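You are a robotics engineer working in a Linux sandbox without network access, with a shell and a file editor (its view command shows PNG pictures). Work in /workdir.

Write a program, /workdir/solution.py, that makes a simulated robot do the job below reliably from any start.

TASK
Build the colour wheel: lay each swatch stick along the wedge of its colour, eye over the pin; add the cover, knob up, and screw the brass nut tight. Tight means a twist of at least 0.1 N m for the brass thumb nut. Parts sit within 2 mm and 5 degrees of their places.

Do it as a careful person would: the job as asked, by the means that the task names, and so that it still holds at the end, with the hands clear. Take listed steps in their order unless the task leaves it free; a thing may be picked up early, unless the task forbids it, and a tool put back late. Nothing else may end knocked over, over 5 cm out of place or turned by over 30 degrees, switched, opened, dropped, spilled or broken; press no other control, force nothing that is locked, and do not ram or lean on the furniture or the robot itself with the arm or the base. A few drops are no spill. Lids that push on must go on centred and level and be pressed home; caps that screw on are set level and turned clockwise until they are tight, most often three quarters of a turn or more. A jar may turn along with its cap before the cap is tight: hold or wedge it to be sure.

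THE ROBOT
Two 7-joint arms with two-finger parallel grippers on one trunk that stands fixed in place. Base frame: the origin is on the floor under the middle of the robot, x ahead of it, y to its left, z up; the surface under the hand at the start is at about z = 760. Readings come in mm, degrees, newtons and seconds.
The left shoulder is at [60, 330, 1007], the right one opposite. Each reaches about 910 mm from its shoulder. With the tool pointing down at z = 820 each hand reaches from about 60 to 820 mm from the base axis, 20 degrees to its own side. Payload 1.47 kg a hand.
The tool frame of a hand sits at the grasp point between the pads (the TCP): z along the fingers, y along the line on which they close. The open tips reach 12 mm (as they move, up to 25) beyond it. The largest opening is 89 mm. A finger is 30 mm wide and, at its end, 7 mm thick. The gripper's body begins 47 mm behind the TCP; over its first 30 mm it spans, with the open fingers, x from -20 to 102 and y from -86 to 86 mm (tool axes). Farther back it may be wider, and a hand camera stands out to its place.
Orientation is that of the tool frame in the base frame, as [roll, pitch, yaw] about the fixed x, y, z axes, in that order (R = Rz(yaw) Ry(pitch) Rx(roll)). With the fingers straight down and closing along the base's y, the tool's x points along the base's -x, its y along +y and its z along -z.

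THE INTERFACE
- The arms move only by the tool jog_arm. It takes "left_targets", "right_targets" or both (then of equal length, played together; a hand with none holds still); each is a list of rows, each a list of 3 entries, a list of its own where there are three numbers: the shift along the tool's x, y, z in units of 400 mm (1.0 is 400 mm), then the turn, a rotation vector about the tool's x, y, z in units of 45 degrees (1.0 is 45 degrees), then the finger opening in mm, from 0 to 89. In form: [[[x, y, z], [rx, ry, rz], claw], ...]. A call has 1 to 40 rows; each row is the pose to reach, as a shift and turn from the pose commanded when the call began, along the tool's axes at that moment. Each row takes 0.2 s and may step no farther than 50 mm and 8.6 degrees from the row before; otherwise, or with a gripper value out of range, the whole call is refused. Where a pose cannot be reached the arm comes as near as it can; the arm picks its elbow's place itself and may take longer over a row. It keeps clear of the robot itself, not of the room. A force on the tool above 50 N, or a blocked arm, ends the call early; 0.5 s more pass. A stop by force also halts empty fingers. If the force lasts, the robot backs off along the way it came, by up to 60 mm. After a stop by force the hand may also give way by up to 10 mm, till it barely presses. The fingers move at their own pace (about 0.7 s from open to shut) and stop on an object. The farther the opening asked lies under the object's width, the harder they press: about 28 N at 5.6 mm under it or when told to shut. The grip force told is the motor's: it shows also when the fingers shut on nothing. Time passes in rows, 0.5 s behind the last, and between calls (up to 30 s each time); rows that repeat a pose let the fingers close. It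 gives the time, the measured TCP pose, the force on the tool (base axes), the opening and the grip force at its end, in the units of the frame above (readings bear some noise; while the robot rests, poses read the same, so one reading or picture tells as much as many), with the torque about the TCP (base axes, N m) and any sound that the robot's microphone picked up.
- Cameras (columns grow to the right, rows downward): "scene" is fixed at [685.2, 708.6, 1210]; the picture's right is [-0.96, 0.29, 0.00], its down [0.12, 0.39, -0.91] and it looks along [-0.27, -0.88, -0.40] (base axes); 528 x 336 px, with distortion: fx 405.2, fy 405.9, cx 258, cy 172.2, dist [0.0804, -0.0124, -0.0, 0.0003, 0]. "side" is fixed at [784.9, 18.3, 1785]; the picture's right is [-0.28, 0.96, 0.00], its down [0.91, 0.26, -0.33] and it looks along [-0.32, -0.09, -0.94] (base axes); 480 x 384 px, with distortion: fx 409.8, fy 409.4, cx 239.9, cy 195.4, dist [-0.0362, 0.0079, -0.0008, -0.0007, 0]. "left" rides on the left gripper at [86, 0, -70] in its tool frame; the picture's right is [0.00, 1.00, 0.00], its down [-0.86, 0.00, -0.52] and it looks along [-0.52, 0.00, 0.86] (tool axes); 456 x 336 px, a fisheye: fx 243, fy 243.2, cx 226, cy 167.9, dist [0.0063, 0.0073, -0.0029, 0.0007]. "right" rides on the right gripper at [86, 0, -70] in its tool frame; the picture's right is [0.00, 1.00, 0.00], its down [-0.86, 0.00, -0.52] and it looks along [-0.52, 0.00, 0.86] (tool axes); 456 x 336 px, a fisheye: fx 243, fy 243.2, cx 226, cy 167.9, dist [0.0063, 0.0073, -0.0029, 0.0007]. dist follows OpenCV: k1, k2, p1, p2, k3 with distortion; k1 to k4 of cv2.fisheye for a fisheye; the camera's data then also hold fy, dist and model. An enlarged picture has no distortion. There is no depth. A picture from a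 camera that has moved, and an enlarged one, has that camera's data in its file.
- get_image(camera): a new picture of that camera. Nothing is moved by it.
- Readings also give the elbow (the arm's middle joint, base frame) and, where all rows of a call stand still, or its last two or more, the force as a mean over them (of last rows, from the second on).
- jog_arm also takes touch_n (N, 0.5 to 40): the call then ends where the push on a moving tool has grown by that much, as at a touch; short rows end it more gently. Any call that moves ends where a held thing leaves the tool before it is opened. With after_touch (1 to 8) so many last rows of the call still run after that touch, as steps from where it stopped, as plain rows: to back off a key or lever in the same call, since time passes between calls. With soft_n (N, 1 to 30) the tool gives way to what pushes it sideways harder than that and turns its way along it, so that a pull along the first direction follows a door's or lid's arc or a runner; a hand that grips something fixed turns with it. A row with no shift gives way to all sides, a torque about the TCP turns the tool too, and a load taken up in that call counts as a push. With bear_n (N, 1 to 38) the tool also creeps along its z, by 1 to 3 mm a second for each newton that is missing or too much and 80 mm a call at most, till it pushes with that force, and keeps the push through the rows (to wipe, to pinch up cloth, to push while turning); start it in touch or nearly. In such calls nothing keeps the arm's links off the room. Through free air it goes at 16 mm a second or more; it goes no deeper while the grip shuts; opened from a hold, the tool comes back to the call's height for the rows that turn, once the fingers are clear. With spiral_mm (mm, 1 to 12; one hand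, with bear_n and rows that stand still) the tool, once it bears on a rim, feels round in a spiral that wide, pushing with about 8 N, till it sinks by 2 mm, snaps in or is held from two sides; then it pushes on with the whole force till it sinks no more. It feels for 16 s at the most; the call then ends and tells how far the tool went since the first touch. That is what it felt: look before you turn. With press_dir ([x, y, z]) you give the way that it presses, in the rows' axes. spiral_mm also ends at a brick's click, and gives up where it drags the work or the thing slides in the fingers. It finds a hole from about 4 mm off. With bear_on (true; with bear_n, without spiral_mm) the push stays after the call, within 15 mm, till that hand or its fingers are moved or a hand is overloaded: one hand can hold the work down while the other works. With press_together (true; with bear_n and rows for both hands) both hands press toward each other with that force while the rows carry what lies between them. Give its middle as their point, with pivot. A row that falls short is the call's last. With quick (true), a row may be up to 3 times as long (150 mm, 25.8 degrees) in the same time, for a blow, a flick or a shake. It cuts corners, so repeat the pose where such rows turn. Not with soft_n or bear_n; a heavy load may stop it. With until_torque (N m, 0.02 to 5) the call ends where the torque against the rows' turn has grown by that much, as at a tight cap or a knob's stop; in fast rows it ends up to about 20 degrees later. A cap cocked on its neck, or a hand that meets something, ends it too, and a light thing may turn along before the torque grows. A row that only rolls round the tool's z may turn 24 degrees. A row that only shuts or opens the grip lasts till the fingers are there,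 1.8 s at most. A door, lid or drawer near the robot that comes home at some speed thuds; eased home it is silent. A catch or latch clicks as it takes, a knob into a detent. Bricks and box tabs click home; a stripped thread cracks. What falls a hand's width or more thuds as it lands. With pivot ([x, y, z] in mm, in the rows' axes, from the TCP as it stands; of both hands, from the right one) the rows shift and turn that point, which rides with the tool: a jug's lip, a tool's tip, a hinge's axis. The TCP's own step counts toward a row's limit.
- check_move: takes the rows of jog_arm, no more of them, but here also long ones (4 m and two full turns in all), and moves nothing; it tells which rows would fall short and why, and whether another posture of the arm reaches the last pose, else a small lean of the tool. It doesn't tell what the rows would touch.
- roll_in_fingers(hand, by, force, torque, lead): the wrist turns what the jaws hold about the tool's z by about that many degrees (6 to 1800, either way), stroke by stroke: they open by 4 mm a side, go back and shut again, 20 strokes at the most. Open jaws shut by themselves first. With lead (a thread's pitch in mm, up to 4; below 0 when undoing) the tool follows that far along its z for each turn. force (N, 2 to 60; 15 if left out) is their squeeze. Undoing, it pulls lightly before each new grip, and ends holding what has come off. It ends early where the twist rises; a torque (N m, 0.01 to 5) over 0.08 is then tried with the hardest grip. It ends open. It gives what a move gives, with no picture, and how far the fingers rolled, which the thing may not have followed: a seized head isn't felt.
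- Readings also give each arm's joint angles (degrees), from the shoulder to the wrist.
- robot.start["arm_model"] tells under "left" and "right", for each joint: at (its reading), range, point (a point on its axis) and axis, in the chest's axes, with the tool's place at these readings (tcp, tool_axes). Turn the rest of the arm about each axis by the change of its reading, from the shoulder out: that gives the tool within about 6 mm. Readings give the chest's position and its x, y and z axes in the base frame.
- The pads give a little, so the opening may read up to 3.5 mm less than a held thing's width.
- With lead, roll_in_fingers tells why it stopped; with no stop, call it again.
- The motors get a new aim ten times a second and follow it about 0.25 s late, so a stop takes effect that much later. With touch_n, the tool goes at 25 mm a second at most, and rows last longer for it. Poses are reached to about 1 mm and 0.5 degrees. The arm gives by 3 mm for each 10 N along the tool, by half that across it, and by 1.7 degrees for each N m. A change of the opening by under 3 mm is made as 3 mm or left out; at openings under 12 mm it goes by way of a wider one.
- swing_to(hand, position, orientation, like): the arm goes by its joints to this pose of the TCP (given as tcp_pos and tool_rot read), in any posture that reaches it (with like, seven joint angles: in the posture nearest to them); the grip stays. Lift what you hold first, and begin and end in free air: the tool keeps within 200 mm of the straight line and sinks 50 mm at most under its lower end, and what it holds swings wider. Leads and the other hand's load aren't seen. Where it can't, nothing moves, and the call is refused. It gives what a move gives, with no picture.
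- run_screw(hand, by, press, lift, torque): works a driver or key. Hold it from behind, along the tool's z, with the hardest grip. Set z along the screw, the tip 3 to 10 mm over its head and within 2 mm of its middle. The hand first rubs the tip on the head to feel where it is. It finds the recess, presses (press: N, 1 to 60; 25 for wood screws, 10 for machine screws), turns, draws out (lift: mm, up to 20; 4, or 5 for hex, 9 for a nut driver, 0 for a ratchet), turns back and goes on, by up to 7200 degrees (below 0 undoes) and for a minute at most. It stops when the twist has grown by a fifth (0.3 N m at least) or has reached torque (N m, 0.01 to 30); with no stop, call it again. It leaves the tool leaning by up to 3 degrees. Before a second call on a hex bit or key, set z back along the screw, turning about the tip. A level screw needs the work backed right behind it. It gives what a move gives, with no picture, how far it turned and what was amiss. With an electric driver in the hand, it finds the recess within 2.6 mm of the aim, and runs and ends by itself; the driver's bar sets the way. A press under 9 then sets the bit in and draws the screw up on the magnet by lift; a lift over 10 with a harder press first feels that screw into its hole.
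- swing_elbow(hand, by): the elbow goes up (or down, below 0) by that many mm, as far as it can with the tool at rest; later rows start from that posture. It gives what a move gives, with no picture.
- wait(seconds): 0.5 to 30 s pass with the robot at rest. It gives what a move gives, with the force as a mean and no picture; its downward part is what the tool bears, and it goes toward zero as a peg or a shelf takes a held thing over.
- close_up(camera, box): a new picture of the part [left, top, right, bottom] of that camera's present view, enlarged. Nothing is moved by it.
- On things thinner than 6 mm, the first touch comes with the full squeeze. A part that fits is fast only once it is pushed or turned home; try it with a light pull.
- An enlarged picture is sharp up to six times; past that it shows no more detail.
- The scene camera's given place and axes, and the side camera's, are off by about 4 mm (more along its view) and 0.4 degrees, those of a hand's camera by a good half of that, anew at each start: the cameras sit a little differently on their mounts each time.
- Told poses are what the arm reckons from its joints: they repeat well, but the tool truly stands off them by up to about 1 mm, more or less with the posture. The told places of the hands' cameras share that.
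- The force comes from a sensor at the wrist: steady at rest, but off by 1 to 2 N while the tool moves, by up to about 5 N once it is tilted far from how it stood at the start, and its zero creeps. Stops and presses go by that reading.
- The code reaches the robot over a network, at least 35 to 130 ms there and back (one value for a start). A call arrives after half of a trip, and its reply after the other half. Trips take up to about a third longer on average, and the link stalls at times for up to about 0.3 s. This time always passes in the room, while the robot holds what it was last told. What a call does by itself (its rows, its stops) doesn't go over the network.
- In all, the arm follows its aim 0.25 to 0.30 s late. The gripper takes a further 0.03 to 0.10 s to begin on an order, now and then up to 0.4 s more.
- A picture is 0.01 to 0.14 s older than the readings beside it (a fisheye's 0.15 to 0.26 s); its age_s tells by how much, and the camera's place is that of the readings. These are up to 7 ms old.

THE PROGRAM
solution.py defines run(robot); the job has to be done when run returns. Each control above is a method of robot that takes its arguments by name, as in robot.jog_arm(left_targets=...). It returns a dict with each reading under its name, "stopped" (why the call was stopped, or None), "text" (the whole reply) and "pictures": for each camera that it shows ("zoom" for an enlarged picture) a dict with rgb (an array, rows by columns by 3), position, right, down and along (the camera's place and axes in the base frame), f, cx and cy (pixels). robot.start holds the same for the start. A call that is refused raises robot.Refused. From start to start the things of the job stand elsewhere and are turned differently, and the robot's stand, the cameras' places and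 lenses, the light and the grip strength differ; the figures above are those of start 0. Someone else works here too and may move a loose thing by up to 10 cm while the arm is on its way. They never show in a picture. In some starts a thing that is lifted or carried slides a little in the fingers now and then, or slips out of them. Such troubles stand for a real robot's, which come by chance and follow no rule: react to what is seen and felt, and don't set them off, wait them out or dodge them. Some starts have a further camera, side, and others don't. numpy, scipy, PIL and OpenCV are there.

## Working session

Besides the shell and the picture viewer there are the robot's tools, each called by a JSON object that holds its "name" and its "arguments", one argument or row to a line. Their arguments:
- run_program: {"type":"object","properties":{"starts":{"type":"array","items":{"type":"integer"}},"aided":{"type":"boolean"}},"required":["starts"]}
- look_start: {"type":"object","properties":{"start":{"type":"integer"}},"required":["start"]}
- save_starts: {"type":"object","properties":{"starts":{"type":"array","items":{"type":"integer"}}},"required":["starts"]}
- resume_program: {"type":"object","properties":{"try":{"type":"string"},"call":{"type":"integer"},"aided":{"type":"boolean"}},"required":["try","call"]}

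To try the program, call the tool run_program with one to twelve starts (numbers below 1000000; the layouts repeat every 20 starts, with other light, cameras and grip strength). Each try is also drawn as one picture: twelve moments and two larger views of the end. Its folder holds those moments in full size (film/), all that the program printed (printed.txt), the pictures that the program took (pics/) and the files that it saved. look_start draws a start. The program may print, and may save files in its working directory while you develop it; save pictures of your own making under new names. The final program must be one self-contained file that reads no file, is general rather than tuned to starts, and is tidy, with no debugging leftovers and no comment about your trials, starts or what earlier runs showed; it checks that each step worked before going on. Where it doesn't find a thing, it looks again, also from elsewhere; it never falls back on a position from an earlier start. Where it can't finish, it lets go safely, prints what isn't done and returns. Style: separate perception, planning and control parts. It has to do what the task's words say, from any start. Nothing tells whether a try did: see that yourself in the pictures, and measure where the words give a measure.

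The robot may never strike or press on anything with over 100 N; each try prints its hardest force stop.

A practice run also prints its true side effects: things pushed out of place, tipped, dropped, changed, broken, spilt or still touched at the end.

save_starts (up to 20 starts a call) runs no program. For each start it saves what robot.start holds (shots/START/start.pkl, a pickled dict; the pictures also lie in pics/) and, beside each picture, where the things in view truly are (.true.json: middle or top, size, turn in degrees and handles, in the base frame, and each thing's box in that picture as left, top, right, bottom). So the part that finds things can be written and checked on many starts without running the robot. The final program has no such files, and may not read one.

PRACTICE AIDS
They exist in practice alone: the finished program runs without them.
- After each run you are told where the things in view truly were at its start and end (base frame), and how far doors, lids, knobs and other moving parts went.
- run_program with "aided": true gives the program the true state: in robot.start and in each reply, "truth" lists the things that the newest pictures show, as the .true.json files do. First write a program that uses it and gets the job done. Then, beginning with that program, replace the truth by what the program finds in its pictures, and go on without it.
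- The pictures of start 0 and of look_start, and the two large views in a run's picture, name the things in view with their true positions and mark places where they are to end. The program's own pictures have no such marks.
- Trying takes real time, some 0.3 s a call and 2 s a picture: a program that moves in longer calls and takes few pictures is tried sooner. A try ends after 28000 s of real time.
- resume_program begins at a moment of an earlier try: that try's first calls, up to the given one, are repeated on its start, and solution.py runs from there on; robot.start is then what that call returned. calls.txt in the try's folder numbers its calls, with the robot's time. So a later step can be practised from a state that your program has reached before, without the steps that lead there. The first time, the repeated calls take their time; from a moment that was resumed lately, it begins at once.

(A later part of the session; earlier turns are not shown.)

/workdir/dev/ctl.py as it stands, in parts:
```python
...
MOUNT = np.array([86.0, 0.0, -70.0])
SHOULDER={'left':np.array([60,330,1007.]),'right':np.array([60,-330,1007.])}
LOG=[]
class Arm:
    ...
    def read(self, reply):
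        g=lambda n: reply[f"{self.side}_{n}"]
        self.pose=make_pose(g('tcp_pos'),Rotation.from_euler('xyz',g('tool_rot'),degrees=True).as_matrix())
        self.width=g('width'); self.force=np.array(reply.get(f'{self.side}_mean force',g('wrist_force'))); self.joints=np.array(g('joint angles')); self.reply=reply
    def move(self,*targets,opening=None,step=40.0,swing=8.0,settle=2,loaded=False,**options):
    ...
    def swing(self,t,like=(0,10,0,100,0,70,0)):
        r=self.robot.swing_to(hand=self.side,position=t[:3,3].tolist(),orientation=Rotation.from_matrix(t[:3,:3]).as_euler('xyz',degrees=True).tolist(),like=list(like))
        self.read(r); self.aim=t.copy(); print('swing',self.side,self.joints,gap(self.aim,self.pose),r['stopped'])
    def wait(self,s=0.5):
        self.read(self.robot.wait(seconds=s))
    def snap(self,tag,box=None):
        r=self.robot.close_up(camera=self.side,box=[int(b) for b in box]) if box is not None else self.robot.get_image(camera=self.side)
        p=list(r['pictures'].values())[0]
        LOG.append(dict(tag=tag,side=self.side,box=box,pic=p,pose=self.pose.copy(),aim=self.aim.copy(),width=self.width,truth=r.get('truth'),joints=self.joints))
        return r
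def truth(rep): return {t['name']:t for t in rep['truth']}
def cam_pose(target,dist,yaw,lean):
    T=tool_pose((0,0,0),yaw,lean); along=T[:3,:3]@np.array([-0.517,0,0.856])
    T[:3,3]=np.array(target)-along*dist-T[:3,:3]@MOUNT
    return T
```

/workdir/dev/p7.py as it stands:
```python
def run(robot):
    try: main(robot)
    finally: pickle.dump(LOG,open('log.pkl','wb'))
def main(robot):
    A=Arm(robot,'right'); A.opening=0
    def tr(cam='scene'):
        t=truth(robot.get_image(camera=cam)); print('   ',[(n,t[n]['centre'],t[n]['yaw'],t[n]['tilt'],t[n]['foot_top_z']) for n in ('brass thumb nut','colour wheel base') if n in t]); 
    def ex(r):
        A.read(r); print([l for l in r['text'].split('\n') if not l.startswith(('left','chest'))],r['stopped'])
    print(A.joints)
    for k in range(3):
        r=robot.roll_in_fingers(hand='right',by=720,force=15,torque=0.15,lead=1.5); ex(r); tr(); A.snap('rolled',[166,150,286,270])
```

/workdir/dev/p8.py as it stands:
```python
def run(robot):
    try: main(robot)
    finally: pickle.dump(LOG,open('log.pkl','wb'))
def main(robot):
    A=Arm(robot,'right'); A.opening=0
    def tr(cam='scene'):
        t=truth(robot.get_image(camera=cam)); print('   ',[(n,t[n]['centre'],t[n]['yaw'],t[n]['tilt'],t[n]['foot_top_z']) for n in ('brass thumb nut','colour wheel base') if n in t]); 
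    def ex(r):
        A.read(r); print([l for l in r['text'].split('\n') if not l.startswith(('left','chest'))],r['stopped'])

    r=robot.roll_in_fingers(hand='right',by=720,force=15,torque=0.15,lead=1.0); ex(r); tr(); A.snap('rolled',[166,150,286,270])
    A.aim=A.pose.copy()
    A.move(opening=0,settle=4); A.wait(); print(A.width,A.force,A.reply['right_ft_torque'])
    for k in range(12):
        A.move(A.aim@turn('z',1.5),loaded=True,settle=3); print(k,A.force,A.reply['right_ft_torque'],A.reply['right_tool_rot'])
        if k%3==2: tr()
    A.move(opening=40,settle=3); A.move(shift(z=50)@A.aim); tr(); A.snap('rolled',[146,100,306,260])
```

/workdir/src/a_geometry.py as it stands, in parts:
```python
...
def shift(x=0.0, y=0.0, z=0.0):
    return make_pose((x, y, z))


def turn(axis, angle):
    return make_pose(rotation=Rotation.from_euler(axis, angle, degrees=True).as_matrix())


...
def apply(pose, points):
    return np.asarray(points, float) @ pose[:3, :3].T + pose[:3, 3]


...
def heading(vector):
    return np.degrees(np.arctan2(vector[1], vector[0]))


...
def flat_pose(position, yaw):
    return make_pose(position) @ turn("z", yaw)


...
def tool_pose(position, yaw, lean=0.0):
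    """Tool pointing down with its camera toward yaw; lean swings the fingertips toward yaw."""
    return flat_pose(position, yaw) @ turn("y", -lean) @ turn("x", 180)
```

{"name": "resume_program", "arguments": {
  "try": "runs/009_start0",
  "call": 137,
  "aided": true
}}

```text
start 0: the program ran to its end; ended at 352 s after 25 calls; force stops 0; side effects: none; picture: runs/010_start0/film.png
truly, at the start (base frame, mm): colour wheel base middle [538.0, -111.0, 787.0], turned 164.0 degrees; red swatch stick middle [544.0, -444.0, 778.0], turned 172.0 degrees; orange swatch stick middle [600.0, 147.0, 778.0], turned 174.0 degrees; yellow swatch stick middle [560.0, -325.0, 778.0], turned 172.0 degrees; green swatch stick middle [593.0, 67.0, 778.0], turned 174.0 degrees; teal swatch stick middle [533.0, -523.0, 778.0], turned 172.0 degrees; blue swatch stick middle [608.0, 226.0, 778.0], turned 174.0 degrees; purple swatch stick middle [549.0, -404.0, 778.0], turned 172.0 degrees; pink swatch stick middle [589.0, 27.0, 778.0], turned 174.0 degrees; white swatch stick middle [604.0, 186.0, 778.0], turned 174.0 degrees; grey swatch stick middle [538.0, -483.0, 778.0], turned 172.0 degrees; black swatch stick middle [596.0, 107.0, 778.0], turned 174.0 degrees; brown swatch stick middle [555.0, -365.0, 778.0], turned 172.0 degrees; round hub cover middle [703.0, -22.0, 775.0], turned -38.0 degrees; brass thumb nut middle [632.0, -272.0, 767.0], turned 170.0 degrees; right colour wheel parts board middle [575.0, -428.0, 768.0], turned -98.0 degrees
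truly, at the end (base frame, mm): colour wheel base middle [536.0, -110.0, 787.0], turned -75.0 degrees; red swatch stick middle [544.0, -444.0, 778.0], turned 172.0 degrees; orange swatch stick middle [600.0, 147.0, 778.0], turned 174.0 degrees; yellow swatch stick middle [576.0, -151.0, 782.0], turned -45.0 degrees; green swatch stick middle [593.0, 67.0, 778.0], turned 174.0 degrees; teal swatch stick middle [533.0, -523.0, 778.0], turned 172.0 degrees; blue swatch stick middle [608.0, 226.0, 778.0], turned 174.0 degrees; purple swatch stick middle [481.0, -124.0, 782.0], turned -165.0 degrees; pink swatch stick middle [589.0, 27.0, 778.0], turned 174.0 degrees; white swatch stick middle [604.0, 186.0, 778.0], turned 174.0 degrees; grey swatch stick middle [538.0, -483.0, 778.0], turned 172.0 degrees; black swatch stick middle [596.0, 107.0, 778.0], turned 174.0 degrees; brown swatch stick middle [577.0, -70.0, 782.0], turned 45.0 degrees; round hub cover middle [536.0, -111.0, 793.0], turned -45.0 degrees; brass thumb nut middle [536.0, -110.0, 809.0], turned 60.0 degrees; left colour wheel parts board middle [628.0, 124.0, 768.0], turned -96.0 degrees
['clock: 329.0', 'right_tcp_pos: [536.4, -110.2, 831.6]', 'right_tool_rot: [-179.6, 0.0, -41.7]', 'right_wrist_force: [-0.1, -0.1, 0.3]', 'right_mean force: [-0.11, -0.21, 0.35]', 'right_ft_torque: [0.02, -0.01, 0.0]', 'right_width: 38.8', 'right_finger_force: 0.0', 'right_joint angles: [23.4, 20.0, 1.3, 114.9, -0.5, 44.8, 66.8]', 'right_elbow: [197.0, -269.0, 1264.0]', 'fingers rolled: 83.0', 'strokes: 3', 'stopped: the twist at the wrist rose to the torque asked for'] the twist at the wrist rose to the torque asked for
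    [('brass thumb nut', [536.0, -110.0, 809.0], 71.0, 0, [803.0, 816.0]), ('colour wheel base', [536.0, -110.0, 787.0], -74.0, 0, [760.0, 813.0])]
25.5 [-0.22 -0.17  0.43] [0.0, -0.04, 0.0]
0 [-0.34 -0.15  0.53] [0.02, -0.03, 0.09] [-179.6, -0.1, -43.1]
1 [-0.13 -0.18  0.28] [0.02, 0.02, 0.1] [-179.6, -0.1, -44.8]
2 [-0.1   0.06  0.55] [0.05, -0.08, 0.12] [-179.6, -0.1, -46.1]
    [('brass thumb nut', [536.0, -110.0, 809.0], 68.0, 0, [803.0, 816.0]), ('colour wheel base', [536.0, -110.0, 787.0], -74.0, 0, [760.0, 813.0])]
3 [-0.17 -0.07  0.66] [0.01, 0.09, 0.1] [-179.6, -0.1, -47.6]
4 [-0.04  0.02  0.6 ] [0.05, -0.12, 0.14] [-179.7, -0.1, -49.0]
5 [-0.11 -0.19  0.52] [0.04, -0.1, 0.13] [-179.7, -0.1, -50.8]
    [('brass thumb nut', [536.0, -110.0, 809.0], 65.0, 0, [803.0, 816.0]), ('colour wheel base', [536.0, -110.0, 787.0], -75.0, 0, [760.0, 813.0])]
6 [-0.09 -0.28  0.58] [0.02, -0.07, 0.16] [-179.8, -0.1, -52.1]
7 [-0.02  0.01  0.72] [-0.05, 0.11, 0.13] [-179.6, 0.1, -53.6]
8 [ 0.18 -0.16  0.75] [-0.02, 0.03, 0.14] [-179.6, 0.1, -55.3]
    [('brass thumb nut', [536.0, -110.0, 809.0], 62.0, 0, [803.0, 816.0]), ('colour wheel base', [536.0, -110.0, 787.0], -75.0, 0, [760.0, 813.0])]
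9 [-0.05 -0.13  0.89] [0.0, -0.09, 0.16] [-179.6, 0.1, -56.6]
10 [-0.11 -0.07  0.93] [0.01, 0.07, 0.17] [-179.6, 0.1, -58.0]
11 [-0.09 -0.15  0.75] [0.01, 0.06, 0.16] [-179.7, 0.1, -59.5]
    [('brass thumb nut', [536.0, -110.0, 809.0], 60.0, 0, [803.0, 816.0]), ('colour wheel base', [536.0, -110.0, 787.0], -75.0, 0, [760.0, 813.0])]
    [('brass thumb nut', [536.0, -110.0, 809.0], 60.0, 0, [803.0, 816.0]), ('colour wheel base', [536.0, -110.0, 787.0], -75.0, 0, [760.0, 813.0])]
```

```bash
cd /workdir; python3 - <<'E'
s=open('dev/p7.py').read()
s=s[:s.index("    print(A.joints)")]+'''
    A.aim=A.pose.copy(); A.opening=40
    A.wait(2); print('free',A.reply['right_ft_torque'],A.reply['text'])
    A.move(opening=0,settle=4); A.wait(); print(A.width,A.force,A.reply['right_ft_torque'])
    for k in range(14):
        A.move(A.aim@turn('z',4),loaded=True,settle=3); t=[A.reply['right_ft_torque'][2]]
        for j in range(3): A.wait(0.5); t.append(A.reply['right_ft_torque'][2])
        print(k,A.force,t,A.reply['right_tool_rot'])
        if k%2==1: tr()
    A.move(opening=40,settle=3); A.move(shift(z=50)@A.aim); tr(); A.snap('rolled',[146,100,306,260])
'''
open('dev/p8.py','w').write(s)
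E
cat src/a_geometry.py dev/ctl.py dev/p8.py > solution.py; tail -6 runs/010_start0/calls.txt
```

```text
157 349.1 s jog_arm
158 349.1 s get_image
159 350.8 s jog_arm
160 352.1 s jog_arm
161 352.2 s get_image
162 352.3 s close_up
```

{"name": "resume_program", "arguments": {
  "try": "runs/010_start0",
  "call": 159,
  "aided": true
}}

```text
start 0: the program ran to its end; ended at 424 s after 70 calls; force stops 0; side effects: none; picture: runs/011_start0/film.png
truly, at the start (base frame, mm): colour wheel base middle [538.0, -111.0, 787.0], turned 164.0 degrees; red swatch stick middle [544.0, -444.0, 778.0], turned 172.0 degrees; orange swatch stick middle [600.0, 147.0, 778.0], turned 174.0 degrees; yellow swatch stick middle [560.0, -325.0, 778.0], turned 172.0 degrees; green swatch stick middle [593.0, 67.0, 778.0], turned 174.0 degrees; teal swatch stick middle [533.0, -523.0, 778.0], turned 172.0 degrees; blue swatch stick middle [608.0, 226.0, 778.0], turned 174.0 degrees; purple swatch stick middle [549.0, -404.0, 778.0], turned 172.0 degrees; pink swatch stick middle [589.0, 27.0, 778.0], turned 174.0 degrees; white swatch stick middle [604.0, 186.0, 778.0], turned 174.0 degrees; grey swatch stick middle [538.0, -483.0, 778.0], turned 172.0 degrees; black swatch stick middle [596.0, 107.0, 778.0], turned 174.0 degrees; brown swatch stick middle [555.0, -365.0, 778.0], turned 172.0 degrees; round hub cover middle [703.0, -22.0, 775.0], turned -38.0 degrees; brass thumb nut middle [632.0, -272.0, 767.0], turned 170.0 degrees; right colour wheel parts board middle [575.0, -428.0, 768.0], turned -98.0 degrees
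truly, at the end (base frame, mm): colour wheel base middle [536.0, -110.0, 787.0], turned -84.0 degrees; red swatch stick middle [544.0, -444.0, 778.0], turned 172.0 degrees; orange swatch stick middle [600.0, 147.0, 778.0], turned 174.0 degrees; yellow swatch stick middle [570.0, -156.0, 782.0], turned -53.0 degrees; green swatch stick middle [593.0, 67.0, 778.0], turned 174.0 degrees; teal swatch stick middle [533.0, -523.0, 778.0], turned 172.0 degrees; blue swatch stick middle [608.0, 226.0, 778.0], turned 174.0 degrees; purple swatch stick middle [479.0, -116.0, 782.0], turned -173.0 degrees; pink swatch stick middle [589.0, 27.0, 778.0], turned 174.0 degrees; white swatch stick middle [604.0, 186.0, 778.0], turned 174.0 degrees; grey swatch stick middle [538.0, -483.0, 778.0], turned 172.0 degrees; black swatch stick middle [596.0, 107.0, 778.0], turned 174.0 degrees; brown swatch stick middle [582.0, -76.0, 782.0], turned 36.0 degrees; round hub cover middle [536.0, -111.0, 793.0], turned -57.0 degrees; brass thumb nut middle [536.0, -110.0, 809.0], turned 46.0 degrees; left colour wheel parts board middle [628.0, 124.0, 768.0], turned -96.0 degrees
ight_mean force: [-0.06, -0.41, 0.38]
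right_ft_torque: [0.05, -0.01, 0.01]
right_width: 39.4
right_finger_force: 0.1
right_joint angles: [26.1, 20.0, -1.4, 114.9, 0.9, 44.8, 84.1]
right_elbow: [195.0, -265.0, 1264.1]
chest position: [-0.0, -0.1, 1007.1]
chest axes: [[1.0, 0.0, 0.0], [0.0, 1.0, 0.0], [0.0, 0.0, 1.0]]
25.8 [-0.09 -0.4   0.68] [0.09, -0.04, -0.02]
0 [-0.42  0.89  0.96] [0.12, 0.07, 0.06, 0.05] [-179.6, 0.1, -63.8]
1 [ 0.09 -1.41  1.12] [0.1, 0.05, 0.03, 0.02] [-179.8, 0.1, -67.8]
    [('brass thumb nut', [536.0, -110.0, 809.0], 59.0, 0, [803.0, 816.0]), ('colour wheel base', [536.0, -110.0, 787.0], -75.0, 0, [760.0, 813.0])]
2 [-0.46  1.61  1.01] [0.08, 0.06, 0.05, 0.03] [-179.8, 0.2, -71.8]
3 [ 0.4  -1.84  1.04] [0.11, 0.04, 0.04, 0.05] [-179.8, 0.1, -75.8]
    [('brass thumb nut', [536.0, -110.0, 809.0], 59.0, 0, [803.0, 816.0]), ('colour wheel base', [536.0, -110.0, 787.0], -75.0, 0, [760.0, 813.0])]
4 [-0.2   0.24  0.89] [0.14, 0.08, 0.05, 0.02] [-179.6, 0.4, -80.0]
5 [-0.5  -0.72  0.94] [0.1, 0.11, 0.08, 0.03] [-179.7, 0.4, -83.8]
    [('brass thumb nut', [536.0, -110.0, 809.0], 55.0, 0, [803.0, 816.0]), ('colour wheel base', [536.0, -110.0, 787.0], -78.0, 0, [760.0, 813.0])]
6 [-0.16 -0.09  0.27] [0.16, 0.09, 0.08, 0.09] [-179.8, 0.4, -87.6]
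7 [-3.59  0.7   0.91] [0.15, 0.07, 0.06, 0.07] [-179.8, 0.4, -91.9]
    [('brass thumb nut', [536.0, -110.0, 809.0], 52.0, 0, [803.0, 816.0]), ('colour wheel base', [536.0, -110.0, 787.0], -80.0, 0, [760.0, 813.0])]
8 [ 1.12 -1.26  0.75] [0.08, 0.11, 0.03, 0.02] [-179.8, 0.3, -95.9]
9 [0.7  2.03 0.71] [0.15, 0.09, 0.08, 0.04] [-179.8, 0.4, -99.8]
    [('brass thumb nut', [536.0, -110.0, 809.0], 50.0, 0, [803.0, 816.0]), ('colour wheel base', [536.0, -110.0, 787.0], -82.0, 0, [760.0, 813.0])]
10 [-0.78 -1.28  0.99] [0.08, 0.01, 0.07, -0.03] [-179.9, 0.4, -104.0]
11 [0.87 1.15 0.6 ] [0.12, 0.13, 0.02, 0.04] [-180.0, 0.4, -107.9]
    [('brass thumb nut', [536.0, -110.0, 809.0], 49.0, 0, [803.0, 816.0]), ('colour wheel base', [536.0, -110.0, 787.0], -82.0, 0, [760.0, 813.0])]
12 [-0.4  -0.33  0.77] [0.14, 0.15, 0.07, 0.07] [-180.0, 0.4, -111.8]
13 [-0.2  -0.02  0.3 ] [0.21, 0.07, 0.1, 0.07] [-179.9, 0.4, -115.9]
    [('brass thumb nut', [536.0, -110.0, 809.0], 46.0, 0, [803.0, 816.0]), ('colour wheel base', [536.0, -110.0, 787.0], -84.0, 0, [760.0, 813.0])]
    [('brass thumb nut', [536.0, -110.0, 809.0], 46.0, 0, [803.0, 816.0]), ('colour wheel base', [536.0, -110.0, 787.0], -84.0, 0, [760.0, 813.0])]
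```

```bash
cd /workdir; ls src dev; cat > dev/p9.py <<'E'
def run(robot):
    try: main(robot)
    finally: pickle.dump(LOG,open('log.pkl','wb'))
def reach(side,T):
    w=apply(T,[0,0,-247]); s=SHOULDER[side]; z=T[:3,2]; v=w-s; ax=v@z; rad=np.linalg.norm(v-ax*z)
    return 645-np.hypot(ax,rad-76)
def eye_pose(side,target,dist,yaw,leans):
    for l in leans:
        T=cam_pose(target,dist,yaw,l)
        if reach(side,T)>8: return T
    return T
def main(robot):
    A=Arm(robot,'right'); L=Arm(robot,'left'); T=truth(robot.start)
    def tile(x,y):
        P=tool_pose((0,0,0),0,15); P[:3,3]=np.array([x,y,1180])-P[:3,:3]@MOUNT; return P
    L.swing(tile(660,300)); A.swing(tile(660,-480))
    for a,ys in ((L,(300,30)),(A,(-480,-200))):
        for y in ys:
            a.move(tile(660,y),opening=89); T.update(truth(a.snap('tile',[96,0,356,205])))
        a.move(tile(660,ys[0]),opening=50); a.snap('fingers',[146,165,306,275])
    T.update(truth(robot.get_image(camera='scene')))
    wc=np.array(T['colour wheel base']['centre']); wc[2]=780
    for a,names in ((A,['grey','brown']),(L,['black','white'])):
        home=a.aim.copy(); out=heading(wc-SHOULDER[a.side])
        for name in names:
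            t=T[name+' swatch stick']; S=flat_pose(t['centre'],t['yaw'])@shift(-33)
            G=tool_pose((55.5,0,-2),180,15)@shift(z=-25.2)
            a.move(shift(z=45)@S@G,opening=28); a.snap('pregrasp',[141,65,311,225])
        mid=(np.array(T[('red' if a is A else 'black')+' swatch stick']['centre'])+T[('purple' if a is A else 'orange')+' swatch stick']['centre'])/2
        for l in (5,50):
            a.move(cam_pose(mid,270,0,l),opening=89); a.snap('board',[96,100,356,215])
        # wheel from three rolls
        P=None
        for l in (5,15,25,35,45):
            P=tool_pose(wc+[0,0,0],out,l)@shift(z=-130)
            if reach(a.side,P)>10: break
        for r in (-70,0,70):
            a.move(P@turn('z',r),opening=89); a.snap('calib',[126,70,326,270])
        name='brass thumb nut' if a is A else 'round hub cover'
        if name in T:
            c=np.array(T[name]['centre']); o=heading(c-SHOULDER[a.side]); h=45 if a is A else 65
            a.move(shift(z=40)@a.aim)
            for dy,l in ((0,60),(0,31),(50,12)):
                P=cam_pose(c,200,o+dy,l)
                if reach(a.side,P)>5: a.move(P); a.snap(name.split()[-1],[226-h,168-h,226+h,168+h])
        a.move(shift(z=60)@a.aim); a.move(home)
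    LOG.append(dict(tag='truth',T=T))
E
cat src/a_geometry.py dev/ctl.py dev/p9.py > solution.py
```

```text
dev:
base.py
camlib.py
ctl.py
p1.py
p2.py
p3.py
p4.py
p5.py
p6.py
p7.py
p8.py
showlog.py
tile.py

src:
a_geometry.py
```

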